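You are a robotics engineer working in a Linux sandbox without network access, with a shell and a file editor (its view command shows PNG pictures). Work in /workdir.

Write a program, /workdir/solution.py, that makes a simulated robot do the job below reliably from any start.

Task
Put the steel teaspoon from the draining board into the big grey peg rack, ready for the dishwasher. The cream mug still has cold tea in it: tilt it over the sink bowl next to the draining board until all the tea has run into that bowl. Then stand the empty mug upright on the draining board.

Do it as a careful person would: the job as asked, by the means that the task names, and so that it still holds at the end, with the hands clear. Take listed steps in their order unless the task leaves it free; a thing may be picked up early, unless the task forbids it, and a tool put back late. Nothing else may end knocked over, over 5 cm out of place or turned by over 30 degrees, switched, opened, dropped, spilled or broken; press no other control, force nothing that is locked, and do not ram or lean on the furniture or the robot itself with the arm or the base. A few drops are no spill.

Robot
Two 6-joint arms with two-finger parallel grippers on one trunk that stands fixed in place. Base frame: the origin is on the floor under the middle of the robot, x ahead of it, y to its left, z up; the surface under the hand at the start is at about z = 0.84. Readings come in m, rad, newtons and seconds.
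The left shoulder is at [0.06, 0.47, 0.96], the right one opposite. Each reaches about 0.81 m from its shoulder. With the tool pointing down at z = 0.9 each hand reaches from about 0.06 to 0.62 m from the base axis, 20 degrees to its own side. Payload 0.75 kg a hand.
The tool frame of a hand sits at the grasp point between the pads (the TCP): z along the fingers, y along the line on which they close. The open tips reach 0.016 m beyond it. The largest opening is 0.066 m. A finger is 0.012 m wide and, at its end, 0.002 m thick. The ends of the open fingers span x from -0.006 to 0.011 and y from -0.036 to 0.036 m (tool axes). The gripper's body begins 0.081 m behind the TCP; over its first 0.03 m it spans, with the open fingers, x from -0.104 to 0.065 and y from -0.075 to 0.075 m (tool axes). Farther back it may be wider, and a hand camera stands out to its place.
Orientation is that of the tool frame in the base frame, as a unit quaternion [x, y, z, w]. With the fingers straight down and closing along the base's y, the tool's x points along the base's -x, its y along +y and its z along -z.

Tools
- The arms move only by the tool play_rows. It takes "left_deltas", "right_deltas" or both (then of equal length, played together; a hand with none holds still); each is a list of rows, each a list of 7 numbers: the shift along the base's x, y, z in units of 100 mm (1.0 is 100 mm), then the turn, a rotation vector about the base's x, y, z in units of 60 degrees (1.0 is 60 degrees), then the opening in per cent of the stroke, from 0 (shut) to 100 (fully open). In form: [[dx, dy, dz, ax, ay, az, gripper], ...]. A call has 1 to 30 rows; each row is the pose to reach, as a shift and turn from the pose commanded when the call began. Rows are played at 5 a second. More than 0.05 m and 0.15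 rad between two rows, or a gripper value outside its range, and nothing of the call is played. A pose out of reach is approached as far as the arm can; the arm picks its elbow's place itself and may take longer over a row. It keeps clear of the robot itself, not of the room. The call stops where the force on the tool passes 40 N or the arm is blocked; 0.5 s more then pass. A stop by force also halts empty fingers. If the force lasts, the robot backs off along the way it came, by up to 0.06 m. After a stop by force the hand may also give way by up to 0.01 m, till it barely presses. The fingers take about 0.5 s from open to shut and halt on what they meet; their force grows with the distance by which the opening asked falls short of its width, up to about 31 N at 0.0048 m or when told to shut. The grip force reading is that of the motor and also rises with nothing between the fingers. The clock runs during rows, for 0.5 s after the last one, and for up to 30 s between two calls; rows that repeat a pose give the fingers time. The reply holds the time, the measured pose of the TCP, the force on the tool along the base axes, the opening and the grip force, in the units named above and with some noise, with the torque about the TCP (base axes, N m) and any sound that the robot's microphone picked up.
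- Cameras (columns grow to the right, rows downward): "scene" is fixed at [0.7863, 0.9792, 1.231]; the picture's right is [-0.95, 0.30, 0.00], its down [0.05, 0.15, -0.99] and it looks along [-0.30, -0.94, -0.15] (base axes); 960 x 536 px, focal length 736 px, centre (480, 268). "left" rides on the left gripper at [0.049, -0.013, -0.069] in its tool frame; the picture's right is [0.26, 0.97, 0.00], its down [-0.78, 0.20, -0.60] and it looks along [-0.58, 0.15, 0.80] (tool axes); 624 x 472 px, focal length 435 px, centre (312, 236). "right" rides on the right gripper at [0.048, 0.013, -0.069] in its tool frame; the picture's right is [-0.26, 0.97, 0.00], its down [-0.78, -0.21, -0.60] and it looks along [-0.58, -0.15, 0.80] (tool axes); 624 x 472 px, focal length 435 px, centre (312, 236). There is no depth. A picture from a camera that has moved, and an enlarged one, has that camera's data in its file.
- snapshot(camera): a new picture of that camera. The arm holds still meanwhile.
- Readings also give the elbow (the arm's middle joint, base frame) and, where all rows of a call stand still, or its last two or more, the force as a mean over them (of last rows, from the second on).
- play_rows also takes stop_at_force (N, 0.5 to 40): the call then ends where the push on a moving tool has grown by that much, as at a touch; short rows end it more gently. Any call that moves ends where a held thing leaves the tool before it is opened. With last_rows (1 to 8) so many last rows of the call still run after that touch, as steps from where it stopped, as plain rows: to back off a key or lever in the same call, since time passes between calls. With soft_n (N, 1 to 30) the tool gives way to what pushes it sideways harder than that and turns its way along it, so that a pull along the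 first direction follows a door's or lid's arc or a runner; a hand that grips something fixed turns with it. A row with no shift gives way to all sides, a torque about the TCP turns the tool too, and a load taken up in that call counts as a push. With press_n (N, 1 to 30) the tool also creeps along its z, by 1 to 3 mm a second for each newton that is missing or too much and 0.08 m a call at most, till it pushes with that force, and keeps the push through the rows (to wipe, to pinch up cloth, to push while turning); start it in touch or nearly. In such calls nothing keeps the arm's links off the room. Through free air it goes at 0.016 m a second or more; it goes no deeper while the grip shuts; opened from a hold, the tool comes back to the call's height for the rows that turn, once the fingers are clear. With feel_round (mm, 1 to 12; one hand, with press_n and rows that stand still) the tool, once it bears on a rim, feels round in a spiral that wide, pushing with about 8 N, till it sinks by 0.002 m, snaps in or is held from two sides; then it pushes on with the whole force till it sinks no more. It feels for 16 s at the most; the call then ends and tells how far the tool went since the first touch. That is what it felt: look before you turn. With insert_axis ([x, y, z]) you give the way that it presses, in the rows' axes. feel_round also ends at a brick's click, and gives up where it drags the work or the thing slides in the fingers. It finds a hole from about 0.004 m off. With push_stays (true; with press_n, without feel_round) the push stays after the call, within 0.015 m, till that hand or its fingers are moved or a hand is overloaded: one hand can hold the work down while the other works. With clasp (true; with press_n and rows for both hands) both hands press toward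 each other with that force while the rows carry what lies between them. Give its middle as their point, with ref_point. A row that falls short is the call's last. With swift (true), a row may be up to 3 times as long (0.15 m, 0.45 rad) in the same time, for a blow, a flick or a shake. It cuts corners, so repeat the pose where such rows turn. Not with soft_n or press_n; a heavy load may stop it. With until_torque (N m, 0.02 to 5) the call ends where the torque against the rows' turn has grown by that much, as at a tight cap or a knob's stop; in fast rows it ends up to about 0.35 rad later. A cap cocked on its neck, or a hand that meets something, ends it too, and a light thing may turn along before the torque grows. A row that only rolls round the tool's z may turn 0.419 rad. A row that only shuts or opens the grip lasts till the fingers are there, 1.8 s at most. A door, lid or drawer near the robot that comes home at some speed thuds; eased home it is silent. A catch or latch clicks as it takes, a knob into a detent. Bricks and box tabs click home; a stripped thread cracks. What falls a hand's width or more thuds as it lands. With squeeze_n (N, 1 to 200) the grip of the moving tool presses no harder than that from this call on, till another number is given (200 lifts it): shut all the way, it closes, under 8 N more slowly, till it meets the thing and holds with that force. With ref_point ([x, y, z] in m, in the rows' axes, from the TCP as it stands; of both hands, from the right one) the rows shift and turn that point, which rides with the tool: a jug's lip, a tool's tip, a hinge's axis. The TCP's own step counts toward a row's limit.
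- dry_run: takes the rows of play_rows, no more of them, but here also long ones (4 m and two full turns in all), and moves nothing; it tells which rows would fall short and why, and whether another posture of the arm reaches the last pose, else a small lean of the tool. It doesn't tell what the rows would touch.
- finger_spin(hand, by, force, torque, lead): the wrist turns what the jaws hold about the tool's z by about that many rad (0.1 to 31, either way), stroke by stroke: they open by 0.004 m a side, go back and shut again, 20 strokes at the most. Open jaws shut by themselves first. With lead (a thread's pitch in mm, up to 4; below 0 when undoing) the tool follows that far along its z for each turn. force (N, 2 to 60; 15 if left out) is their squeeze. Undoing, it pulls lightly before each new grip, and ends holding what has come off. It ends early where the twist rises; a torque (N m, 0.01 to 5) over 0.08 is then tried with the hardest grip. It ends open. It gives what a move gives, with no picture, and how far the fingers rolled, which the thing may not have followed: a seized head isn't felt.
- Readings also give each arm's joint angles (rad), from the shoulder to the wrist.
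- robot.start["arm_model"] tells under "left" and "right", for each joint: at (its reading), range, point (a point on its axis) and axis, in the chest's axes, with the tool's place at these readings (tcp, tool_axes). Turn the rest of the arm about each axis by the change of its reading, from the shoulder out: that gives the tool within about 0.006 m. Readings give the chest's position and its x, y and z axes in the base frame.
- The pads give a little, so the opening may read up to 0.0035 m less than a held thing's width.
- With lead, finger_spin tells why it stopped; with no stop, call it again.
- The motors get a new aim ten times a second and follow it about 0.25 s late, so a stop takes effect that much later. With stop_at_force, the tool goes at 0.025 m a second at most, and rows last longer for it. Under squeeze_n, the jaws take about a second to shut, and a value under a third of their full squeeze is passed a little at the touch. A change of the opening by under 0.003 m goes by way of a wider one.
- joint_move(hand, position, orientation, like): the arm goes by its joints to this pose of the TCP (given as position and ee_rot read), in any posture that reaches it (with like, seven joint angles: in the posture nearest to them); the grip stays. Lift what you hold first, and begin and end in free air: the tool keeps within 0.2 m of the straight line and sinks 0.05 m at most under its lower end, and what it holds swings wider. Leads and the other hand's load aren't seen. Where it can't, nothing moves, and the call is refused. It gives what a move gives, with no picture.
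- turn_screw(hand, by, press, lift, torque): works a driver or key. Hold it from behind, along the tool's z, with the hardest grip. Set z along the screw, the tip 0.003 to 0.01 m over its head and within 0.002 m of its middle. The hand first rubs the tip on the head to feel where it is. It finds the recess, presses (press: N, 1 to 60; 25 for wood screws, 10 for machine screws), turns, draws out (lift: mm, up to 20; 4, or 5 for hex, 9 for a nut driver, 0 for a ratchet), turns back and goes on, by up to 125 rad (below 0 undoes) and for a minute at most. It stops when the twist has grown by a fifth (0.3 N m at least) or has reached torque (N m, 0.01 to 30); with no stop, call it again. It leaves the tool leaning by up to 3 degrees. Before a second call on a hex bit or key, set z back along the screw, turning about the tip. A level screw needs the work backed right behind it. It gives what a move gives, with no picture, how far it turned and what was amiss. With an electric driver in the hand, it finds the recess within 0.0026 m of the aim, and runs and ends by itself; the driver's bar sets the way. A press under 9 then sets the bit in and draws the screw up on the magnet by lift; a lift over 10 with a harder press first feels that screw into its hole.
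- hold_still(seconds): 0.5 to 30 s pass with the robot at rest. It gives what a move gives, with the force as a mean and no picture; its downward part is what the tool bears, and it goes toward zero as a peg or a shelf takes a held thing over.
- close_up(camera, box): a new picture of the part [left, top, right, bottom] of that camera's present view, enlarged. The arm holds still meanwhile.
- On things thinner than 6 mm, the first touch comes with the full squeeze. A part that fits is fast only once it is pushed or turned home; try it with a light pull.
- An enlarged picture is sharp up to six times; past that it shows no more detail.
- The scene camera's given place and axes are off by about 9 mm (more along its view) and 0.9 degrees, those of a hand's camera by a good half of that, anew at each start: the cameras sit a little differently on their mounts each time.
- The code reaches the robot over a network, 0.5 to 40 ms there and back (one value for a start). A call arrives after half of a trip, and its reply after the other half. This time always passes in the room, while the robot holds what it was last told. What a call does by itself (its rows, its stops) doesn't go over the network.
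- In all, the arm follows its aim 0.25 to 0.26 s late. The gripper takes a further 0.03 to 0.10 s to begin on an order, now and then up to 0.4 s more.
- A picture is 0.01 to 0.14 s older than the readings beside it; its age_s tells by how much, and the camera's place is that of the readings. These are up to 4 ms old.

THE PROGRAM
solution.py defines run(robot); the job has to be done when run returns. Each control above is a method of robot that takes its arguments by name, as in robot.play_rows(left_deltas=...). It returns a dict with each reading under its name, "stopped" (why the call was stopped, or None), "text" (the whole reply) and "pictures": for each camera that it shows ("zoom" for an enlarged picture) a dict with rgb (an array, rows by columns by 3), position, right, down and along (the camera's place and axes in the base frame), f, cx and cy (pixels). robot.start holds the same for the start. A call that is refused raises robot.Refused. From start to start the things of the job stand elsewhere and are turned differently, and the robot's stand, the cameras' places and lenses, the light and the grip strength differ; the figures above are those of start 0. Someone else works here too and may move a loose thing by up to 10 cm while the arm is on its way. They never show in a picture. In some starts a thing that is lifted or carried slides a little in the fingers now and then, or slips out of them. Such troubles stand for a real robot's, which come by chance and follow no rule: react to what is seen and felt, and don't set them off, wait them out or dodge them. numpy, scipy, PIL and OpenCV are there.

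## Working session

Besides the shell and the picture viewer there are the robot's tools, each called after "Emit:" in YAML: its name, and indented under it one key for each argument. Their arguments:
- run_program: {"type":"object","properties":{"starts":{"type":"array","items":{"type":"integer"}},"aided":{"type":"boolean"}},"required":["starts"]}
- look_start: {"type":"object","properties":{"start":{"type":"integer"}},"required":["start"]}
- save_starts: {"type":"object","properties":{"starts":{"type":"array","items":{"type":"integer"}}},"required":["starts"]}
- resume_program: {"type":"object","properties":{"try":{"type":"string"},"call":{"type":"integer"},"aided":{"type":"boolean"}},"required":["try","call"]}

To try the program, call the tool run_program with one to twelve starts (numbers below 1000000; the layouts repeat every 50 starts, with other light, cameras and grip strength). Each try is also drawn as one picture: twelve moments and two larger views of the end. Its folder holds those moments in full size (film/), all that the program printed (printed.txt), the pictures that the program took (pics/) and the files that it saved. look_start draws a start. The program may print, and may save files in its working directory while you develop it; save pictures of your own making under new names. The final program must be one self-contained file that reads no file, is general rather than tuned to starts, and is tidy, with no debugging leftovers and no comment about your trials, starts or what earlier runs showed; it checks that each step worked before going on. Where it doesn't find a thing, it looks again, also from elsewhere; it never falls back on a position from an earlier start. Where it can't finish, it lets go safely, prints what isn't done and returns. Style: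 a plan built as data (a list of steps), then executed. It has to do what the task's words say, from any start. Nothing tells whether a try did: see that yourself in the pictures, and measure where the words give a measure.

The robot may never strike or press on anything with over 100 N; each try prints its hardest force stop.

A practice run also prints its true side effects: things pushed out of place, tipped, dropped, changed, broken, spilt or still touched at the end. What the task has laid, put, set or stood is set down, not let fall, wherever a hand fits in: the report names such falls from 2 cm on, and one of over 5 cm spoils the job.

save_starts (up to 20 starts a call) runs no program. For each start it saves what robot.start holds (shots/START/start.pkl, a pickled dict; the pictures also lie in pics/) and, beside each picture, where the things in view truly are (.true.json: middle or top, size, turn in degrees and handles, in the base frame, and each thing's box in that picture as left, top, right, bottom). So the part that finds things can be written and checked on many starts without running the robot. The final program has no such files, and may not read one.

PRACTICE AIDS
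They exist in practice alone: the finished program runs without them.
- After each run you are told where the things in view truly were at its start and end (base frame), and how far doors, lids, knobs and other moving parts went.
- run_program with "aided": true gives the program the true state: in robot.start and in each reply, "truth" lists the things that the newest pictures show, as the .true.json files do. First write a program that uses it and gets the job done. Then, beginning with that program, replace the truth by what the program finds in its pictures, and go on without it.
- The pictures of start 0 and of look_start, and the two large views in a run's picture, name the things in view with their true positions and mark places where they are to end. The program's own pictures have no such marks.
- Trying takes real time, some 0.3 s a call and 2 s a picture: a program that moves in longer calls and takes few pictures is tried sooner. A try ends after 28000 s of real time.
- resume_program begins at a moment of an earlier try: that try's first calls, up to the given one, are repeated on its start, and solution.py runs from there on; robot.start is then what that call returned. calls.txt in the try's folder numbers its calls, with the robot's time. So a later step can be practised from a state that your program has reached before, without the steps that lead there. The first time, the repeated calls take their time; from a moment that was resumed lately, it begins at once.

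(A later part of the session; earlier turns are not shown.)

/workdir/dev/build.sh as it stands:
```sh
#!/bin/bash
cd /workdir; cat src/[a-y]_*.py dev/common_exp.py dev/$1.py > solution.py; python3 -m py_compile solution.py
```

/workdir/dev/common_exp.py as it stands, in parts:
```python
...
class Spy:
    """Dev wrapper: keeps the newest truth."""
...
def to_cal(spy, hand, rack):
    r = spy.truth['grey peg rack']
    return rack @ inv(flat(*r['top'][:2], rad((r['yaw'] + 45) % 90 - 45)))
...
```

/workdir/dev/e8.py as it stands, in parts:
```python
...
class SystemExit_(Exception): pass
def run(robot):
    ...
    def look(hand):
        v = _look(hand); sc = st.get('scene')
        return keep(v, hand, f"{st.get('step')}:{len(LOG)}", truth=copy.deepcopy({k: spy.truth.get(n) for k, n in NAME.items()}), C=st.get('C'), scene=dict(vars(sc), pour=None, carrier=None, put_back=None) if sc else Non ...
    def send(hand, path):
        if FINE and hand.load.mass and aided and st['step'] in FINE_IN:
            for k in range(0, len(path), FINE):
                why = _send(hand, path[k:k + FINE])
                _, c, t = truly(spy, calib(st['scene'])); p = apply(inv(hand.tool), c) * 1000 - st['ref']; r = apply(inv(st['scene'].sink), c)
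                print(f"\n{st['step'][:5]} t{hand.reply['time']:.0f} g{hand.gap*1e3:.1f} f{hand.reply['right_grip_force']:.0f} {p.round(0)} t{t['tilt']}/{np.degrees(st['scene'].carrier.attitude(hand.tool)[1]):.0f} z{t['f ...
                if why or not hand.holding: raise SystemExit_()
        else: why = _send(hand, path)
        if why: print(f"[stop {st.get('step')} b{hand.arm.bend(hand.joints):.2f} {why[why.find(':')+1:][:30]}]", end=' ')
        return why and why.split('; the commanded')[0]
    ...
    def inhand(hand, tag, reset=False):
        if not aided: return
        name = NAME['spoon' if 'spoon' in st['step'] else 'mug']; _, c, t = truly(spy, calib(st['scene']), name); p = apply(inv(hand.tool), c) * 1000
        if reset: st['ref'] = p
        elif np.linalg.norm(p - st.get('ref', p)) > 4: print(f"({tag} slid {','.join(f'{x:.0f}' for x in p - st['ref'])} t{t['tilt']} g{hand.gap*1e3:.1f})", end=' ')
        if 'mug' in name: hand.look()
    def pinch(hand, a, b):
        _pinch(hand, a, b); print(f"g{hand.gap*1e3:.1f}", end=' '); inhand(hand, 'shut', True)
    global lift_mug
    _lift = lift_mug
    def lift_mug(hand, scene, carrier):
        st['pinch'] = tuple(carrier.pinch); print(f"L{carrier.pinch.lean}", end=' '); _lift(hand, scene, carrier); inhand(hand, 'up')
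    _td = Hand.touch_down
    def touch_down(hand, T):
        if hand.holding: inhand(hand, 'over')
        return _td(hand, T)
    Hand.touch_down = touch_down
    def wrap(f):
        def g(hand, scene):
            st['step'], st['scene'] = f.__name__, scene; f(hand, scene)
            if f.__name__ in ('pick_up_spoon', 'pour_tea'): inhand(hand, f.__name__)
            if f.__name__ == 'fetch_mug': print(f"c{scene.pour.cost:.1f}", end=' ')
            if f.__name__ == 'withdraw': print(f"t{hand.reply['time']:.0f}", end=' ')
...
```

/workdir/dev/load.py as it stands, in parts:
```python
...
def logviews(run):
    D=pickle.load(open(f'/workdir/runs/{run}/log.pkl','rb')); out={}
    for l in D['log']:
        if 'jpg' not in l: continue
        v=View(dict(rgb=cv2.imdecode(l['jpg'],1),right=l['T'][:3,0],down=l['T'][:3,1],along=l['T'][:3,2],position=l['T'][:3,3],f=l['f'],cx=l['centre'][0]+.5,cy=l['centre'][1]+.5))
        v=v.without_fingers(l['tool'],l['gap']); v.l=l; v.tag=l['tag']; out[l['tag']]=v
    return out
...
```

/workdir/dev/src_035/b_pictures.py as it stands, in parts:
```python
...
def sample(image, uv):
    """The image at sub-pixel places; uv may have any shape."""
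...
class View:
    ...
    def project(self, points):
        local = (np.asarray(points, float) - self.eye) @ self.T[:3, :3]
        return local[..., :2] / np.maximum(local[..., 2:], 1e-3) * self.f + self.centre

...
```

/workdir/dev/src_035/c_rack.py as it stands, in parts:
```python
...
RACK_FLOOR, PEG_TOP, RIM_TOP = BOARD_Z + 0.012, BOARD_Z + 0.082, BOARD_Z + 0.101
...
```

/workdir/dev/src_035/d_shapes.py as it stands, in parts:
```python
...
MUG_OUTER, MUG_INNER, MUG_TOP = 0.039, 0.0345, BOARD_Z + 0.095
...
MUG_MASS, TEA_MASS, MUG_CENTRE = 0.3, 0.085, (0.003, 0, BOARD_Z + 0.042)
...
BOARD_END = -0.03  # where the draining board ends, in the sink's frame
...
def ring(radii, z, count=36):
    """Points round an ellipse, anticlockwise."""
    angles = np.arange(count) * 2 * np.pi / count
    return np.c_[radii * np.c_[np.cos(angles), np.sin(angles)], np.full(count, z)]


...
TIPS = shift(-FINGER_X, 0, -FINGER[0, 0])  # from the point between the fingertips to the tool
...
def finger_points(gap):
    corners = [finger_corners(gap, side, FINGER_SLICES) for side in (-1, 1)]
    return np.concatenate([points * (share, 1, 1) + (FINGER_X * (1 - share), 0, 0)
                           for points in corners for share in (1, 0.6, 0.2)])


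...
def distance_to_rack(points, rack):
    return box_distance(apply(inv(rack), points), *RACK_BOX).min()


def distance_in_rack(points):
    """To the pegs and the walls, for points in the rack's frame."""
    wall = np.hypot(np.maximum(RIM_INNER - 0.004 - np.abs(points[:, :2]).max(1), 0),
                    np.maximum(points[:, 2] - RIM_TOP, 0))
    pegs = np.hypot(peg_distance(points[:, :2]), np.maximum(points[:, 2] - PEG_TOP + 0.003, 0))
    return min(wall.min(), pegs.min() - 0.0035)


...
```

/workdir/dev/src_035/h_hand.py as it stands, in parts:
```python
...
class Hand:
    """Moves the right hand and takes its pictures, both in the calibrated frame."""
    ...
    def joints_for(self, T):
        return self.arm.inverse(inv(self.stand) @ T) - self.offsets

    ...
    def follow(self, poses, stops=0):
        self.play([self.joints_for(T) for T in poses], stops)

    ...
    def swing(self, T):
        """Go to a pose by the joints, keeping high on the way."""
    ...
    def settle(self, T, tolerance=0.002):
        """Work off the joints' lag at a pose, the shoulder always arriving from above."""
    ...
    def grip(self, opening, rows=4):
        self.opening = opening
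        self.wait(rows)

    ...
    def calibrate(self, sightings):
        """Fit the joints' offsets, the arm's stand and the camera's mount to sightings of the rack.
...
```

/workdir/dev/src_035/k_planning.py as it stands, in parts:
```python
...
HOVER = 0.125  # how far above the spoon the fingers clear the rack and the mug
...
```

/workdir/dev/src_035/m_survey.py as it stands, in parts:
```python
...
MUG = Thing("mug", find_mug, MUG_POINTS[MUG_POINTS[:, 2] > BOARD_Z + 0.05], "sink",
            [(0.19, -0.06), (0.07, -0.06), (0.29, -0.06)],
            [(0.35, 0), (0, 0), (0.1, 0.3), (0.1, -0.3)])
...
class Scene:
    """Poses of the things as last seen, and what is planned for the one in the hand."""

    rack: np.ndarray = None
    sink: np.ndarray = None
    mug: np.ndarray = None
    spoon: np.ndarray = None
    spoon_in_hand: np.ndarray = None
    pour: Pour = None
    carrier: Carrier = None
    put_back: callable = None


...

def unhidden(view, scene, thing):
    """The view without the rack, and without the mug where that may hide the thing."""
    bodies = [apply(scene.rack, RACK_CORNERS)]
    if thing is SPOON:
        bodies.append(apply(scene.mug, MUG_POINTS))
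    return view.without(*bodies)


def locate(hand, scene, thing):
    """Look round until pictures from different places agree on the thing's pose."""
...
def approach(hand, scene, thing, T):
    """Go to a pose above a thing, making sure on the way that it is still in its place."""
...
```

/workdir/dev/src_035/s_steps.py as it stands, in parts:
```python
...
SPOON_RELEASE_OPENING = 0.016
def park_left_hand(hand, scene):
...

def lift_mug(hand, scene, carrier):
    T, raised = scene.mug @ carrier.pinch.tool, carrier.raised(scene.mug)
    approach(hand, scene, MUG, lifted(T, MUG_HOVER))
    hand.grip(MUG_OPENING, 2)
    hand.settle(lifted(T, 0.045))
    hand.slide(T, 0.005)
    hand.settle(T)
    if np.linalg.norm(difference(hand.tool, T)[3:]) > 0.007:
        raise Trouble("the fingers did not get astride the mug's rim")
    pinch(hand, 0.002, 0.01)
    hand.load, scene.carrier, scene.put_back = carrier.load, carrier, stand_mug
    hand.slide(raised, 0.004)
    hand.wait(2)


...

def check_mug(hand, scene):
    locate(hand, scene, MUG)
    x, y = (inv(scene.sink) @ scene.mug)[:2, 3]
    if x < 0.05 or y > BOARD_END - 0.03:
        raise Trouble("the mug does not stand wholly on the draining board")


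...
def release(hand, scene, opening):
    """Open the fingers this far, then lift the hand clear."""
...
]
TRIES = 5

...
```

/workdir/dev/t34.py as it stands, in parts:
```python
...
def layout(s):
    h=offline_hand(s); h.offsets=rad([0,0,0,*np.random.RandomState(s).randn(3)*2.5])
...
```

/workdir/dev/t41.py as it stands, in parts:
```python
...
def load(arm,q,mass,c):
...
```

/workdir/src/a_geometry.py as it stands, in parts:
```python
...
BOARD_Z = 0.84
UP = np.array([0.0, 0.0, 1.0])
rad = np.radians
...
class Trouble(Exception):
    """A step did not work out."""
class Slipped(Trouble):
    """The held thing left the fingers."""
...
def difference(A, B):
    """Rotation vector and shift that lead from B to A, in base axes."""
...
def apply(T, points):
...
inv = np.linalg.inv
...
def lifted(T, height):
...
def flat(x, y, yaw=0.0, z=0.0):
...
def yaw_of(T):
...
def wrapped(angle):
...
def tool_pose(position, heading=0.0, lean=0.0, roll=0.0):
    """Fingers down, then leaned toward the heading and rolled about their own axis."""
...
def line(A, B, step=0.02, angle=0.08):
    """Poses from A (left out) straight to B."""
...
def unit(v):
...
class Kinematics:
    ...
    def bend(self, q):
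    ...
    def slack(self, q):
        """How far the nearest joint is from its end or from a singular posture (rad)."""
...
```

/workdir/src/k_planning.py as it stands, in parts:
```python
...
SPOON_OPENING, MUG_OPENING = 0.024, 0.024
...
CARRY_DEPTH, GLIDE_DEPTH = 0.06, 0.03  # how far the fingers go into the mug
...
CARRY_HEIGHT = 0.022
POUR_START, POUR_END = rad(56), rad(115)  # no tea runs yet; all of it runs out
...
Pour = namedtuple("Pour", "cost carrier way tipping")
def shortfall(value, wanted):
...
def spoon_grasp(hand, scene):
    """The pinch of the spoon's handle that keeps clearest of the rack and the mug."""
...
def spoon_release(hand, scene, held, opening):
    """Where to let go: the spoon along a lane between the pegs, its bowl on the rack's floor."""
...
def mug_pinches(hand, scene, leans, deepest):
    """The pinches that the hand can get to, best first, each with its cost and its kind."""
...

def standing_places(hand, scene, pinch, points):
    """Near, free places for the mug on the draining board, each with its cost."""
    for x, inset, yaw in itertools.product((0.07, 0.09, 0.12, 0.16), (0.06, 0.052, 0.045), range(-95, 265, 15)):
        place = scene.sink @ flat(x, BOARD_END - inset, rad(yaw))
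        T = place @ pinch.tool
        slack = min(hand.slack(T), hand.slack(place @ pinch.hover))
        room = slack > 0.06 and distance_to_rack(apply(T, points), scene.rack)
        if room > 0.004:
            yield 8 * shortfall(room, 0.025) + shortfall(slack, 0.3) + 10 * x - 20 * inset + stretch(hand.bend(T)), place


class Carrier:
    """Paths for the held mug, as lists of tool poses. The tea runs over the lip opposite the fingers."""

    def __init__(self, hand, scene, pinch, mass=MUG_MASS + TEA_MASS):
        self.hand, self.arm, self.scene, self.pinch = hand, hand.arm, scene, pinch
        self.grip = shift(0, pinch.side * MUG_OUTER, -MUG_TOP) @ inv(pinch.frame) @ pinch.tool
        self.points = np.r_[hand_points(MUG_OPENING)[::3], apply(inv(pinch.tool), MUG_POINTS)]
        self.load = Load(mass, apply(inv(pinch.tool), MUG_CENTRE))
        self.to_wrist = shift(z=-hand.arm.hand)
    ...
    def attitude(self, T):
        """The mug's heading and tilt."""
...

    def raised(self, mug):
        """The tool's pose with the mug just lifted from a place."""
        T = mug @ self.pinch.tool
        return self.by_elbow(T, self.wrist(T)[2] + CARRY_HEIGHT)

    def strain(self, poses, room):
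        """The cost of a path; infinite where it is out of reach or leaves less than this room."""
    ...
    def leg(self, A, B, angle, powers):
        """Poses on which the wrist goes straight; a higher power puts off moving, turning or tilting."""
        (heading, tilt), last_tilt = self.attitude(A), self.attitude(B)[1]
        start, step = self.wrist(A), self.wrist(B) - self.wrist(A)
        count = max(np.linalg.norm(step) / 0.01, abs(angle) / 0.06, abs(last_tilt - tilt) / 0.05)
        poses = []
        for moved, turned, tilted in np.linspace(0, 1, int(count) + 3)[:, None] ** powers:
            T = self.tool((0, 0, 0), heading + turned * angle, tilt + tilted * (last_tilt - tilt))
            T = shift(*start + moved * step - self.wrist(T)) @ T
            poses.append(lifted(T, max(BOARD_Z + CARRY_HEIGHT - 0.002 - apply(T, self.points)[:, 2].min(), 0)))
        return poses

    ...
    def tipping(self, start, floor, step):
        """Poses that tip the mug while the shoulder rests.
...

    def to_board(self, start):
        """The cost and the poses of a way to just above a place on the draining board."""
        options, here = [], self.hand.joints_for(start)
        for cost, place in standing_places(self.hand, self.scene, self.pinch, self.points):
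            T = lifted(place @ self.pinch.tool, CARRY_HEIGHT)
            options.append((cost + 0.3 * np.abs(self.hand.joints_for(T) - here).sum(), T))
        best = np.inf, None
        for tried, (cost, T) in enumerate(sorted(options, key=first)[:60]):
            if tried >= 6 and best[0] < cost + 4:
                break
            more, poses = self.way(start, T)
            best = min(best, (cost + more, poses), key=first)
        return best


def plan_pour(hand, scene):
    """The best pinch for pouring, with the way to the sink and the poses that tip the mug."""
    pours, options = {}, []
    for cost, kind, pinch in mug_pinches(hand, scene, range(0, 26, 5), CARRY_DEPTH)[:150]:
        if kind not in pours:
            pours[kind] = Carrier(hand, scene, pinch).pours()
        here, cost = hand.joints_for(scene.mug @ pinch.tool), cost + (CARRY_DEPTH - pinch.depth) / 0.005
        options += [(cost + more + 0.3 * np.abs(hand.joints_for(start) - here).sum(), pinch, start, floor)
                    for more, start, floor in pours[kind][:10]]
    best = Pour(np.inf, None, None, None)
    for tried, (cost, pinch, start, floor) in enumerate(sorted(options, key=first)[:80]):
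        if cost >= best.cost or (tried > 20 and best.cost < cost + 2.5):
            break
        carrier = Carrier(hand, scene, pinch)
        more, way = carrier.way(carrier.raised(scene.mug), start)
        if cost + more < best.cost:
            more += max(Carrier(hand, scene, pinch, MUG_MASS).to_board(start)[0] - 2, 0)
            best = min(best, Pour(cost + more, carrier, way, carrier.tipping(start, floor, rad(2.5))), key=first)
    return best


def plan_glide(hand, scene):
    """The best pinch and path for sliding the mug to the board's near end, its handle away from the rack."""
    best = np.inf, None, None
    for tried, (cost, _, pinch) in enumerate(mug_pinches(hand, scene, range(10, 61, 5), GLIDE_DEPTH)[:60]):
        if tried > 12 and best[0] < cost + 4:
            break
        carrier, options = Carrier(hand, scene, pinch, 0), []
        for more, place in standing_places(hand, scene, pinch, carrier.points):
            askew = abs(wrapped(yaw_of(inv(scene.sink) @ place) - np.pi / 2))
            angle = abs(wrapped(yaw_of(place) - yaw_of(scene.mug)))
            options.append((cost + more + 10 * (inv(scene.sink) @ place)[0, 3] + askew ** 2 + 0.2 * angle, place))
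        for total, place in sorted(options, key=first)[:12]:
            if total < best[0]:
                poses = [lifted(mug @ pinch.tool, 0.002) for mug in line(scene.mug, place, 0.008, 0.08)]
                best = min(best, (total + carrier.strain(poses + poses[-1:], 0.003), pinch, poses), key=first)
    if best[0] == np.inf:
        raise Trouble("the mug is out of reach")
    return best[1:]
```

```bash
cd /workdir; python3 - <<'E'
p='src/k_planning.py'; s=open(p).read()
a=s.index('def standing_places'); b=s.index('class Carrier')
s=s[:a]+s[b:]
a=s.index('    def to_board(self')
s=s[:a].rstrip()+'''


def plan_pour(hand, scene):
    """The best pinch for pouring, with the way to the sink and the poses that tip the mug."""
    pours, options = {}, []
    for cost, kind, pinch in mug_pinches(hand, scene, range(0, 26, 5), CARRY_DEPTH):
        if kind not in pours:
            pours[kind] = Carrier(hand, scene, pinch).pours()
        here, cost = hand.joints_for(scene.mug @ pinch.tool), cost + (CARRY_DEPTH - pinch.depth) / 0.005
        options += [(cost + more + 0.3 * np.abs(hand.joints_for(start) - here).sum(), pinch, start, floor)
                    for more, start, floor in pours[kind][:10]]
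    best = Pour(np.inf, None, None, None)
    for cost, pinch, start, floor in sorted(options, key=first)[:150]:
        if cost + 1.5 >= best.cost:
            break
        full, empty = Carrier(hand, scene, pinch), Carrier(hand, scene, pinch, MUG_MASS)
        more, way = full.way(full.raised(), start)
        if cost + more < best.cost:
            more += empty.way(start, empty.raised())[0]
            best = min(best, Pour(cost + more, full, way, full.tipping(start, floor, rad(2.5))), key=first)
    return best


def plan_glide(hand, scene):
    """The best pinch and path for sliding the mug to the board's near end, its handle clear of the rack."""
    places = [(20 * x - 20 * y + 4 * max(abs(wrapped(yaw - rad(85))) - rad(75), 0) ** 2, scene.sink @ flat(x, -y, yaw))
              for x in (0.07, 0.085, 0.11, 0.15) for y in (0.075, 0.082, 0.09) for yaw in rad(np.arange(0, 360, 15))]
    best = np.inf, None, None
    for tried, (cost, _, pinch) in enumerate(mug_pinches(hand, scene, range(10, 61, 5), GLIDE_DEPTH)[:60]):
        if tried > 12 and best[0] < cost + 4:
            break
        carrier, options = Carrier(hand, scene, pinch, 0), []
        for more, place in places:
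            if min(hand.slack(place @ pinch.tool), hand.slack(place @ pinch.hover)) > 0.06:
                room = distance_to_rack(apply(place @ pinch.tool, carrier.points), scene.rack)
                angle = abs(wrapped(yaw_of(place) - yaw_of(scene.mug)))
                options += [(cost + more + 8 * shortfall(room, 0.025) + 0.3 * angle, place)] * int(room > 0.004)
        for total, place in sorted(options, key=first)[:12]:
            if total < best[0]:
                poses = [lifted(mug @ pinch.tool, 0.002) for mug in [scene.mug, *line(scene.mug, place, 0.008)]]
                best = min(best, (total + carrier.strain(poses, 0.003), pinch, poses), key=first)
    if best[0] == np.inf:
        raise Trouble("the mug is out of reach")
    return best[1:]
'''
s=s.replace('''    def raised(self, mug):
        """The tool's pose with the mug just lifted from a place."""
        T = mug @ self.pinch.tool''','''    def raised(self):
        """The tool's pose with the mug just above its place on the board."""
        T = self.scene.mug @ self.pinch.tool''')
s=s.replace("np.linalg.norm(step) / 0.01, abs(angle) / 0.06, abs(last_tilt - tilt) / 0.05)","np.linalg.norm(step) / 0.015, abs(angle) / 0.08, abs(last_tilt - tilt) / 0.07)")
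open(p,'w').write(s)
E
cat > dev/t51.py <<'E'
exec(open('/workdir/dev/t34.py').read().split("if __name__")[0])
for s in map(int,sys.argv[1:]):
    h,sc=layout(s); out=[]; t0=time.time()
    for yaw in range(-60,300,30):
        sc.mug=sc.sink@flat(0.07,-0.08,rad(yaw)); p=plan_pour(h,sc); out.append(f"{yaw}:{p.cost:.1f}"+(f"L{np.degrees(p.carrier.pinch.lean):.0f}" if p.carrier else ''))
    print(s,' '.join(out),'%.0fs'%(time.time()-t0),flush=True)
E
(timeout 550 python3 dev/t51.py 3 0 > /tmp/a.txt 2>&1 &  timeout 550 python3 dev/t51.py 30 13 > /tmp/b.txt 2>&1; wait); cat /tmp/a.txt /tmp/b.txt
```

```text
3 -60:inf -30:20.9L25 0:17.2L25 30:17.2L25 60:17.4L25 90:17.5L25 120:17.5L25 150:18.2L25 180:19.0L25 210:17.9L25 240:inf 270:inf 54s
0 -60:inf -30:3.9L10 0:4.0L15 30:4.0L10 60:4.0L15 90:4.0L15 120:4.2L15 150:4.2L5 180:4.5L10 210:4.3L0 240:inf 270:inf 132s
30 -60:inf -30:9.7L20 0:9.8L20 30:12.2L15 60:12.3L15 90:10.0L20 120:13.5L25 150:12.3L20 180:10.5L20 210:10.2L20 240:inf 270:inf 92s
13 -60:inf -30:2.2L5 0:2.2L5 30:2.2L0 60:2.3L0 90:2.3L5 120:2.3L0 150:2.3L0 180:2.2L5 210:2.2L5 240:inf 270:inf 131s
```

```bash
cd /workdir; python3 - <<'E'
p='src/k_planning.py'; s=open(p).read()
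s=s.replace("wrapped(yaw - rad(85))) - rad(75), 0)","wrapped(yaw - rad(90))) - rad(90), 0)")
open(p,'w').write(s)
p='src/f_finding.py'; s=open(p).read()
s=s.rstrip()+'''


def find_slide(view, mug):
    """How far a held mug has slid down from this pose; its rim shows bright against its inside."""
    rim = ring(MUG_INNER, MUG_TOP, 90)
    rim = rim[unit(rim[:, :2]) @ unit(apply(inv(mug), view.eye)[:2]) > 0.85]
    slides = np.arange(-0.015, 0.065, 0.001)
    shades = sample(view.shade, view.project(apply(mug, rim - slides[:, None, None] * UP))).mean(1)
    return slides[2 + (shades[4:] - shades[:-4]).argmax()]


'''
open(p,'w').write(s)
p='src/m_survey.py'; s=open(p).read()
s=s.replace("    pour: Pour = None\n    carrier: Carrier = None\n","    glides: int = 0\n    pour: Pour = None\n")
open(p,'w').write(s)
p='src/s_steps.py'; s=open(p).read()
a=s.index('def lift_mug'); b=s.index('def check_mug')
s=s[:a]+'''def pinch_mug(hand, scene, rim):
    T, hover = scene.mug @ rim.tool, scene.mug @ rim.hover
    approach(hand, scene, MUG, hover)
    hand.grip(MUG_OPENING, 2)
    hand.settle(lifted(hover, -0.01))
    hand.slide(T, 0.006)
    hand.settle(T)
    if np.linalg.norm(difference(hand.tool, T)[3:]) > 0.007:
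        raise Trouble("the fingers did not get astride the mug's rim")
    pinch(hand, 0.002, 0.011)


def fetch_mug(hand, scene):
    """Slide the mug along the board until it stands well for pouring."""
    for _ in range(4):
        locate(hand, scene, MUG)
        if stands_on_board(scene) and (inv(scene.sink) @ scene.mug)[0, 3] < 0.1 + 0.03 * scene.glides:
            scene.pour = plan_pour(hand, scene)
            if scene.pour.cost < 6 + 18 * scene.glides:
                return
        rim, path = plan_glide(hand, scene)
        pinch_mug(hand, scene, rim)
        hand.follow(path + path[-1:], stops=2)
        scene.mug, scene.glides = lifted(path[-1], -0.002) @ inv(rim.tool), scene.glides + 1
        release(hand, scene, MUG_OPENING)
    raise Trouble("no way to hold the mug for pouring")


def pick_up_mug(hand, scene):
    carrier = scene.pour.carrier
    pinch_mug(hand, scene, carrier.pinch)
    hand.load, scene.put_back = carrier.load, stand_mug
    hand.follow(line(hand.target, carrier.raised(), 0.005) + [carrier.raised()] * 2)
    if find_slide(hand.look(), hand.tool @ inv(carrier.pinch.tool)) > 0.012:
        raise Slipped("the mug has slid in the fingers")


def pour_tea(hand, scene):
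    _, carrier, way, tipping = scene.pour
    hand.follow(way + tipping + tipping[-1:] * 15, stops=2)
    if carrier.attitude(hand.tool)[1] < POUR_END - rad(10):
        raise Trouble("the mug did not tip far enough")
    hand.load = hand.load._replace(mass=MUG_MASS)


def stand_mug(hand, scene):
    _, carrier, _, tipping = scene.pour
    slide = max(find_slide(hand.look(), hand.tool @ inv(carrier.pinch.tool)), 0)
    tilt = carrier.attitude(hand.target)[1]
    path = [T for T in tipping[::2] if carrier.attitude(T)[1] < tilt][::-1] or [hand.target]
    carrier = Carrier(hand, scene, carrier.pinch._replace(tool=lifted(carrier.pinch.tool, slide)), hand.load.mass)
    above = carrier.raised()
    if tilt > rad(3):
        hand.follow(path + carrier.way(path[-1], above)[1], stops=2)
        hand.settle(above)
    if not hand.touch_down(lifted(hand.target, -CARRY_HEIGHT - slide - 0.022)):
        raise Trouble("the mug does not come to stand")
    release(hand, scene, MUG_OPENING)


'''+s[b:]
s=s.replace('''    x, y = (inv(scene.sink) @ scene.mug)[:2, 3]
    if x < 0.05 or y > BOARD_END - 0.03:
''','''    if not stands_on_board(scene):
''')
s=s.replace("TRIES = 5","TRIES = 6")
open(p,'w').write(s)
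p='src/m_survey.py'; s=open(p).read()
s=s.replace('''def unhidden(''','''def stands_on_board(scene):
    x, y = (inv(scene.sink) @ scene.mug)[:2, 3]
    return x > 0.052 and y < BOARD_END - 0.03


def unhidden(''')
open(p,'w').write(s)
p='dev/e8.py'; s=open(p).read()
a=s.index("    global lift_mug"); b=s.index("    _td = Hand")
s=s[:a]+'''    global pinch_mug, find_slide
    _pm, _fs = pinch_mug, find_slide
    def pinch_mug(hand, scene, rim):
        st['pinch'] = tuple(rim); st['hand'] = hand; print(f"L{np.degrees(rim.lean):.0f}", end=' '); _pm(hand, scene, rim)
    def find_slide(view, mug):
        s = _fs(view, mug); print(f"s{s*1e3:.0f}", end=' '); inhand(st['hand'], 'true'); return s
'''+s[b:]
s=s.replace("        if 'mug' in name: hand.look()\n","").replace("pour=None, carrier=None,","pour=None,").replace("st['scene'].carrier.","st['scene'].pour.carrier.")
s=s.replace("if f.__name__ in ('pick_up_spoon', 'pour_tea')","if f.__name__ in ('pick_up_spoon',)")
open(p,'w').write(s)
E
cat > dev/t52.py <<'E'
exec(open('/workdir/dev/load.py').read())
for run in ('040_start33','040_start39','040_start12','040_start5','040_start55','040_start89','039_start13','039_start39'):
    print(run,[(k,round(find_slide(v,v.l['tool']@v.l['held'])*1e3)) for k,v in logviews(run).items()])
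E
python3 dev/t52.py; dev/build.sh e8
```

```text
040_start33 [('shut-0', 2), ('up-1', 33), ('5-2', 37), ('shut-3', 1), ('up-4', 26), ('shut-5', 5), ('0-6', 3)]
040_start39 [('shut-0', 3), ('up-1', 30), ('shut-2', 1), ('up-3', 0), ('shut-4', 3), ('5-5', 4)]
040_start12 [('shut-0', 2), ('shut-1', 0), ('shut-2', 0)]
040_start5 [('shut-0', -3), ('shut-1', -2), ('shut-2', 3)]
040_start55 [('shut-0', 3), ('shut-1', 4), ('shut-2', 4)]
040_start89 [('shut-0', 2), ('shut-1', 3), ('shut-2', 3), ('end-3', 25)]
039_start13 [('L0d35', 3), ('L0d50', 1), ('L0d62', 2), ('L15d45', -10), ('L15d58', 4), ('L25d32', 4), ('L25d45', 8), ('L25d55', 14), ('L45d20', -3), ('L45d32', 10)]
039_start39 [('L0d35', 1), ('L0d50', 0), ('L0d62', 2), ('L15d45', 0), ('L15d58', 8), ('L25d32', 4), ('L25d45', 6), ('L25d55', 14), ('L45d32', 6)]
```

Emit:
run_program:
  starts: [35,30,4,33,39,22,2,18]
  aided: true

```text
start 35: the program ran to its end; ended at 250 s after 144 calls; force stops 0; side effects: none; picture: runs/042_start35/film.png
truly, at the start (base frame, m): teaspoon middle [0.433, -0.031, 0.846], turned -121.0 degrees; grey peg rack top [0.678, -0.366, 0.852], turned -90.0 degrees; tea-stained mug middle [0.619, -0.026, 0.887], turned -48.0 degrees; right sink bowl middle [0.654, 0.289, 0.69], turned -90.0 degrees; draining board top [0.64, -0.3, 0.84], turned -90.0 degrees
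truly, at the end (base frame, m): teaspoon middle [0.505, -0.251, 0.86], turned 92.0 degrees; grey peg rack top [0.679, -0.361, 0.852], turned -91.0 degrees; tea-stained mug middle [0.501, -0.056, 0.887], turned -33.0 degrees; right sink bowl middle [0.654, 0.289, 0.69], turned -90.0 degrees; draining board top [0.64, -0.3, 0.84], turned -90.0 degrees
truly, parts that move: dishwasher door turns from 0 (shut) to 90 (open) degrees: 0 at the start, 0 to 0 on the way, 0 at the end
g5.4 L50 g7.3 c21.4 L25 g6.5 s5 s5 (true slid -6,-2,4 t115 g5.4) (over slid -6,1,4 t10 g4.3) t250 Done.

start 30: the program ran to its end; ended at 455 s after 274 calls; force stops 1, the hardest at 40 N; side effects: none; picture: runs/042_start30/film.png
truly, at the start (base frame, m): teaspoon middle [0.382, -0.006, 0.845], turned 25.0 degrees; grey peg rack top [0.605, -0.357, 0.852], turned 179.0 degrees; tea-stained mug middle [0.544, -0.027, 0.887], turned 17.0 degrees; right sink bowl middle [0.603, 0.289, 0.69], turned -90.0 degrees; draining board top [0.59, -0.3, 0.84], turned -90.0 degrees; grey peg rack middle [0.605, -0.357, 0.891], turned 179.0 degrees
truly, at the end (base frame, m): teaspoon middle [0.532, -0.28, 0.86], turned -4.0 degrees; grey peg rack top [0.608, -0.357, 0.852], turned 179.0 degrees; tea-stained mug middle [0.434, -0.02, 0.887], turned 72.0 degrees; right sink bowl middle [0.603, 0.289, 0.69], turned -90.0 degrees; draining board top [0.59, -0.3, 0.84], turned -90.0 degrees; grey peg rack middle [0.608, -0.357, 0.891], turned 179.0 degrees
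g5.3 [stop rack_spoon b0.93  the force on the tool passed ] Could not lay the spoon in the rack: stopped in row 1 (right hand): the force on the tool passed its limit at 40 N (the readings are from after the stop)
L30 g7.3 c10.1 L20 g6.9 s3 s1 (true slid -7,2,-2 t108 g6.3) (over slid -12,2,-0 t10 g4.3) Could not see that the mug stands upright on the board: the mug does not stand wholly on the draining board
L10 g4.3 c10.1 L20 g5.3 s3 s6 (true slid -3,2,3 t114 g4.0) (over slid -3,1,2 t11 g4.0) Could not see that the mug stands upright on the board: the mug does not stand wholly on the draining board
L10 g4.6 c10.1 L20 g6.9 s3 s0 (over slid -6,1,-0 t7 g5.0) t455 Done.

start 4: the program ran to its end; ended at 240 s after 135 calls; force stops 0; side effects: none; picture: runs/042_start4/film.png
truly, at the start (base frame, m): teaspoon middle [0.412, -0.026, 0.846], turned -55.0 degrees; grey peg rack top [0.67, -0.366, 0.852], turned -90.0 degrees; tea-stained mug middle [0.639, -0.038, 0.887], turned 172.0 degrees; right sink bowl middle [0.654, 0.289, 0.69], turned -90.0 degrees; draining board top [0.64, -0.3, 0.84], turned -90.0 degrees
truly, at the end (base frame, m): teaspoon middle [0.593, -0.396, 0.86], turned -94.0 degrees; grey peg rack top [0.665, -0.366, 0.852], turned -90.0 degrees; tea-stained mug middle [0.472, -0.026, 0.887], turned 122.0 degrees; right sink bowl middle [0.654, 0.289, 0.69], turned -90.0 degrees; draining board top [0.64, -0.3, 0.84], turned -90.0 degrees
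g5.3 L55 g6.6 c21.1 L25 g6.3 s5 s5 t240 Done.

start 33: the program ran to its end; ended at 229 s after 135 calls; force stops 0; side effects: none; picture: runs/042_start33/film.png
truly, at the start (base frame, m): teaspoon middle [0.32, -0.099, 0.847], turned -90.0 degrees; grey peg rack top [0.534, -0.425, 0.852], turned -90.0 degrees; tea-stained mug middle [0.47, -0.099, 0.887], turned -25.0 degrees; right sink bowl middle [0.554, 0.239, 0.69], turned -90.0 degrees; draining board top [0.54, -0.35, 0.84], turned -90.0 degrees; grey peg rack middle [0.534, -0.425, 0.891], turned -90.0 degrees
truly, at the end (base frame, m): teaspoon middle [0.507, -0.306, 0.86], turned -90.0 degrees; grey peg rack top [0.53, -0.426, 0.852], turned -90.0 degrees; tea-stained mug middle [0.378, -0.11, 0.887], turned 7.0 degrees; right sink bowl middle [0.554, 0.239, 0.69], turned -90.0 degrees; draining board top [0.54, -0.35, 0.84], turned -90.0 degrees; grey peg rack middle [0.53, -0.426, 0.891], turned -90.0 degrees
g5.2 L10 g5.1 c2.9 L0 g4.8 s-2 s55 (true slid 4,-1,49 t114 g3.7) (over slid 3,1,50 t3 g3.7) t229 Done.

start 39: the program ran to its end; ended at 234 s after 132 calls; force stops 0; side effects: none; picture: runs/042_start39/film.png
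truly, at the start (base frame, m): teaspoon middle [0.34, -0.09, 0.846], turned -90.0 degrees; grey peg rack top [0.554, -0.416, 0.852], turned -90.0 degrees; tea-stained mug middle [0.445, -0.08, 0.887], turned -6.0 degrees; right sink bowl middle [0.554, 0.239, 0.69], turned -90.0 degrees; draining board top [0.54, -0.35, 0.84], turned -90.0 degrees; grey peg rack middle [0.554, -0.416, 0.891], turned -90.0 degrees
truly, at the end (base frame, m): teaspoon middle [0.526, -0.295, 0.86], turned -91.0 degrees; grey peg rack top [0.554, -0.416, 0.852], turned -90.0 degrees; tea-stained mug middle [0.393, -0.1, 0.887], turned -2.0 degrees; right sink bowl middle [0.554, 0.239, 0.69], turned -90.0 degrees; draining board top [0.54, -0.35, 0.84], turned -90.0 degrees; grey peg rack middle [0.554, -0.416, 0.891], turned -90.0 degrees
g6.0 L10 g5.0 c2.7 L0 g5.3 s1 s1 t234 Done.

start 22: the program ran to its end; ended at 247 s after 147 calls; force stops 1, the hardest at 40 N; side effects: none; picture: runs/042_start22/film.png
truly, at the start (base frame, m): teaspoon middle [0.414, -0.034, 0.847], turned -15.0 degrees; grey peg rack top [0.613, -0.366, 0.852], turned -90.0 degrees; tea-stained mug middle [0.573, -0.026, 0.887], turned -77.0 degrees; right sink bowl middle [0.604, 0.289, 0.69], turned -90.0 degrees; grey peg rack middle [0.613, -0.366, 0.891], turned -90.0 degrees
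truly, at the end (base frame, m): teaspoon middle [0.544, -0.243, 0.86], turned -4.0 degrees; grey peg rack top [0.613, -0.369, 0.852], turned -90.0 degrees; tea-stained mug middle [0.415, -0.045, 0.887], turned -152.0 degrees; right sink bowl middle [0.604, 0.289, 0.69], turned -90.0 degrees; draining board top [0.59, -0.3, 0.84], turned -90.0 degrees
truly, parts that move: dishwasher door turns from 0 (shut) to 90 (open) degrees: 0 at the start, 0 to 0 on the way, 0 at the end
[stop pick_up_spoon b0.33  the force on the tool passed ] Could not pick up the spoon: stopped in row 2 (right hand): the force on the tool passed its limit at 40 N (the readings are from after the stop)
g5.2 L45 g7.6 c10.3 L20 g5.0 s4 s8 (true slid 1,-5,6 t113 g3.8) (over slid -1,-1,5 t9 g3.8) t247 Done.

start 2: the program ran to its end; ended at 282 s after 165 calls; force stops 0; side effects: none; picture: runs/042_start2/film.png
truly, at the start (base frame, m): teaspoon middle [0.33, -0.082, 0.846], turned -68.0 degrees; grey peg rack top [0.556, -0.416, 0.852], turned -90.0 degrees; tea-stained mug middle [0.54, -0.094, 0.887], turned 92.0 degrees; right sink bowl middle [0.554, 0.239, 0.69], turned -90.0 degrees; draining board top [0.54, -0.35, 0.84], turned -90.0 degrees; grey peg rack middle [0.556, -0.416, 0.891], turned -90.0 degrees
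truly, at the end (base frame, m): teaspoon middle [0.529, -0.295, 0.86], turned -89.0 degrees; grey peg rack top [0.556, -0.416, 0.852], turned -90.0 degrees; tea-stained mug middle [0.381, -0.068, 0.887], turned 104.0 degrees; right sink bowl middle [0.554, 0.239, 0.69], turned -90.0 degrees; draining board top [0.54, -0.35, 0.84], turned -90.0 degrees; grey peg rack middle [0.556, -0.416, 0.891], turned -90.0 degrees
<mug 3,-1,1 n2> g5.4 Could not pick up the spoon: the fingers are empty
<mug 3,-1,1 n2> g5.4 L10 g5.4 c2.9 L15 g8.4 s10 s10 (true slid -6,0,-2 t109 g5.4) (over slid -5,1,-0 t12 g5.1) t282 Done.

start 18: the program ran to its end; ended at 230 s after 135 calls; force stops 0; side effects: none; picture: runs/042_start18/film.png
truly, at the start (base frame, m): teaspoon middle [0.41, -0.13, 0.846], turned 103.0 degrees; grey peg rack top [0.631, -0.466, 0.852], turned -90.0 degrees; tea-stained mug middle [0.594, -0.153, 0.887], turned 178.0 degrees; right sink bowl middle [0.604, 0.189, 0.69], turned -90.0 degrees
truly, at the end (base frame, m): teaspoon middle [0.56, -0.358, 0.86], turned 90.0 degrees; grey peg rack top [0.631, -0.463, 0.852], turned -90.0 degrees; tea-stained mug middle [0.43, -0.148, 0.887], turned -165.0 degrees; right sink bowl middle [0.604, 0.189, 0.69], turned -90.0 degrees
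g5.2 L35 g8.4 c2.5 L0 g4.6 s2 s2 t230 Done.
```

```bash
cd /workdir; cat > dev/e15.py <<'E'
def run(robot):
    spy = Spy(robot); hand = Hand(spy); scene = Scene()
    park_left_hand(hand, scene); calibrate(hand, scene); C = to_cal(spy, hand, scene.rack)
    def rack_now():
        spy.snapshot(camera='scene'); r = spy.truth['grey peg rack']; return r
    r0 = rack_now(); print({k: r0[k] for k in r0 if k in ('top', 'centre', 'yaw')})
    key = 'top'
    for lean, op, dx in [(0, 6, 0), (0, 16, 0), (0, 30, 0), (0, 16, 8), (0, 16, -8), (0, 16, 13), (12, 16, 4), (-12, 16, -4), (22, 16, 8), (22, 16, 0)]:
        r = rack_now(); rack = C @ flat(*r[key][:2], rad((r['yaw'] + 45) % 90 - 45)); p0 = np.array(r[key])
        T = rack @ tool_pose((-0.125 + dx / 1e3, 0.125, RACK_FLOOR + 0.003), 0, rad(lean)) @ TIPS
        print(f"\nL{lean} o{op} dx{dx}", end=' ')
        try:
            hand.swing(lifted(T, 0.1)); hand.grip(op / 1e3, 3); hand.settle(lifted(T, 0.08))
            for h in (0.04, 0.025, 0.012, 0.0):
                hand.slide(lifted(T, h), 0.006); r = rack_now()
                print(f"{h*1e3:.0f}: r{np.linalg.norm(np.array(r[key]) - p0)*1e3:.0f} e{','.join(f'{x:.0f}' for x in difference(hand.tool, hand.target)[3:]*1e3)}", end='; ')
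        except Trouble as e: print(str(e)[:60], end=' ')
        hand.slide(lifted(T, 0.1))
E
dev/build.sh e15
```

```text
(no output)
```

Emit:
run_program:
  starts: [0]
  aided: true

```text
start 0: the program ran to its end; ended at 158 s after 153 calls; force stops 1, the hardest at 43 N; side effects: none; picture: runs/043_start0/film.png
truly, at the start (base frame, m): teaspoon middle [0.387, -0.077, 0.846], turned 5.0 degrees; grey peg rack top [0.624, -0.416, 0.852], turned -90.0 degrees; tea-stained mug middle [0.569, -0.076, 0.887], turned 75.0 degrees; right sink bowl middle [0.604, 0.239, 0.69], turned -90.0 degrees; draining board top [0.59, -0.35, 0.84], turned -90.0 degrees; grey peg rack middle [0.624, -0.416, 0.891], turned -90.0 degrees
truly, at the end (base frame, m): teaspoon middle [0.387, -0.077, 0.846], turned 5.0 degrees; grey peg rack top [0.627, -0.416, 0.852], turned -90.0 degrees; tea-stained mug middle [0.569, -0.076, 0.887], turned 75.0 degrees; right sink bowl middle [0.604, 0.239, 0.69], turned -90.0 degrees; draining board top [0.59, -0.35, 0.84], turned -90.0 degrees; grey peg rack middle [0.627, -0.416, 0.891], turned -90.0 degrees; lower wire basket middle [0.858, -0.472, 1.112], turned -90.0 degrees
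{'top': [0.624, -0.416, 0.852], 'yaw': -90.0, 'centre': [0.624, -0.416, 0.891]}

L0 o6 dx0 40: r0 e1,2,1; 25: r0 e1,2,1; 12: r0 e-0,2,5; 0: r1 e0,3,14; 
L0 o16 dx0 40: r0 e1,1,1; 25: r0 e-0,0,1; 12: r0 e-0,1,6; 0: r2 e1,2,14; 
L0 o30 dx0 40: r0 e-1,-0,1; 25: r0 e-1,-0,0; 12: r0 e-2,-0,3; 0: r0 e-1,1,13; 
L0 o16 dx8 40: r0 e1,1,1; 25: r0 e-0,2,10; 12: r0 e-0,6,14; 0: r0 e1,9,19; 
L0 o16 dx-8 40: r0 e3,1,3; 25: r0 e5,1,6; 12: r0 e7,0,8; 0: r0 e9,0,15; 
L0 o16 dx13 40: r0 e0,-1,1; 25: r0 e2,-1,14; 12: r0 e5,-0,25; stopped in row 3 (right hand): the force on the tool passed  
L12 o16 dx4 40: r0 e1,0,1; 25: r0 e3,1,5; 12: r0 e6,1,11; 0: r0 e9,1,21; 
L-12 o16 dx-4 40: r0 e1,0,-0; 25: r0 e-0,0,5; 12: r5 e1,1,12; 0: r5 e1,2,22; 
L22 o16 dx8 40: r0 e1,-1,1; 25: r0 e3,-1,6; 12: r0 e7,0,15; 0: r0 e10,1,27; 
L22 o16 dx0 40: r0 e1,1,4; 25: r0 e6,1,13; 12: r0 e10,2,21; 0: r0 e14,2,30;
```

```bash
cd /workdir; grep -n -B14 -A6 joint_move runs/042_start30/calls.txt | sed -n 9,45p | cut -d- -f2 | tr '\n' ';'; echo; cat dev/t39.py | cut -c1-250; cat > dev/t53.py <<'E'
exec(open('/workdir/dev/t34.py').read().split("if __name__")[0])
for s in map(int,sys.argv[1:]):
    h,sc=layout(s); T=spoon_grasp(h,sc); held=inv(T)@sc.spoon; h.goal=h.joints_for(lifted(T,HOVER)); R=spoon_release(h,sc,held,SPOON_RELEASE_OPENING)
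    z=inv(sc.spoon)@T; sp=R@held; d=np.degrees; loc=inv(sc.rack)@R
    print(s,f"grasp lean {d(np.arcsin(z[0,2])):.0f} tilt {d(np.arcsin(z[1,2])):.0f} along {apply(z@inv(TIPS),(0,0,0))[0]*1e3:.0f} b{h.bend(T):.2f}/{h.bend(lifted(T,HOVER)):.2f} | pitch {d(np.arcsin(-sp[2,0])):.0f} toollean {d(np.arccos(-R[2,2])):.0f} tip {(apply(R@inv(TIPS),(0,0,0))[2]-RACK_FLOOR)*1e3:.0f} room {distance_in_rack(apply(loc,finger_points(.016)))*1e3:.1f} fall {(apply(sp,(0,0,BOARD_Z+.007))[2]-RACK_FLOOR-.007)*1e3:.0f} at {loc[:2,3].round(3)} b{h.bend(R):.2f}/{h.bend(lifted(R,HOVER)):.2f}")
E
python3 dev/t53.py 30 35 4 33 22 18 2 39 3 16 38 24
```

```text
51 87.8 s play_rows;52 89.8 s play_rows;53 89.8 s snapshot;54 93.3 s play_rows;55 93.3 s snapshot;56 95.4 s play_rows;57 96.9 s play_rows;58 98.4 s play_rows;59 99.9 s play_rows;60 101.9 s play_rows;61 103.4 s play_rows;62 104.9 s play_rows;63 106.8 s play_rows;64 107.6 s play_rows;65:65 108.9 s joint_move;66 110.6 s play_rows;67 113.9 s play_rows;68 115.3 s play_rows;69 118.7 s play_rows;70 118.8 s snapshot;71 121.8 s play_rows;
exec(open('dev/load.py').read())
for s in range(40):
    h=offline_hand(s); h.offsets=rad([0,0,0,*np.random.RandomState(s).randn(3)*2.5])
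    r=things(s)['grey peg rack']; rack=flat(*r['top'][:2],rad((r['yaw']+45)%90-45)); t=truth_for(s,rack); sc=NS(rack=rack,spoon=t['spoon'],mug=t['mug'],sink=t['sink']@shift(-0.256,-0.26))
    T=spoon_grasp(h,sc); L=inv(sc.spoon)@T; P=apply(T,hand_points(SPOON_OPENING))
    print(f"{s}: t{np.degrees(np.arcsin(L[2,1])):.0f} l{np.degrees(np.arcsin(L[0,2])):.0f} x{(L@inv(TIPS))[0,3]*1e3:.0f} r{int(L[0,0]>0)} rack{distance_to_rack(P,rack)*1e3:.0f} mug{min(99,distance_to_mug(P,sc.mug)*1e3):.0f}",end=' | ' if s%4<3 else '
30 grasp lean 5 tilt -4 along -4 b0.75/0.32 | pitch 10 toollean 5 tip 10 room 2.1 fall 8 at [-0.075  0.075] b0.96/0.61
35 grasp lean -5 tilt 8 along -4 b0.71/0.22 | pitch 13 toollean 18 tip 14 room 2.7 fall 11 at [-0.115  0.175] b0.98/0.65
4 grasp lean 5 tilt 4 along -4 b0.71/0.22 | pitch 10 toollean 5 tip 10 room 2.1 fall 8 at [-0.125  0.081] b1.04/0.72
33 grasp lean 15 tilt 0 along -4 b1.15/0.90 | pitch 10 toollean 5 tip 10 room 2.1 fall 8 at [-0.025  0.119] b1.21/0.93
22 grasp lean 15 tilt -4 along -4 b0.76/0.37 | pitch 10 toollean 5 tip 11 room 2.1 fall 8 at [-0.075  0.119] b0.88/0.49
18 grasp lean -5 tilt -0 along -4 b1.16/0.91 | pitch 13 toollean 18 tip 13 room 2.7 fall 11 at [-0.075  0.121] b0.93/0.60
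2 grasp lean 15 tilt 0 along -4 b1.12/0.87 | pitch 10 toollean 5 tip 10 room 2.1 fall 8 at [-0.025  0.119] b1.07/0.76
39 grasp lean 25 tilt 7 along -22 b0.80/0.48 | pitch 13 toollean 12 tip 20 room 2.6 fall 11 at [-0.025  0.117] b1.01/0.67
3 grasp lean 25 tilt -0 along -22 b1.35/1.14 | pitch 13 toollean 12 tip 19 room 2.6 fall 11 at [-0.175  0.067] b1.16/0.86
16 grasp lean -15 tilt -4 along -4 b0.74/0.33 | pitch 10 toollean 25 tip 11 room 2.7 fall 8 at [-0.068  0.125] b0.99/0.70
38 grasp lean 5 tilt 12 along -4 b1.14/0.89 | pitch 10 toollean 5 tip 12 room 2.1 fall 8 at [-0.069  0.175] b0.98/0.64
24 grasp lean 5 tilt 4 along -4 b0.75/0.33 | pitch 10 toollean 5 tip 10 room 2.1 fall 8 at [-0.069  0.175] b0.94/0.59
```

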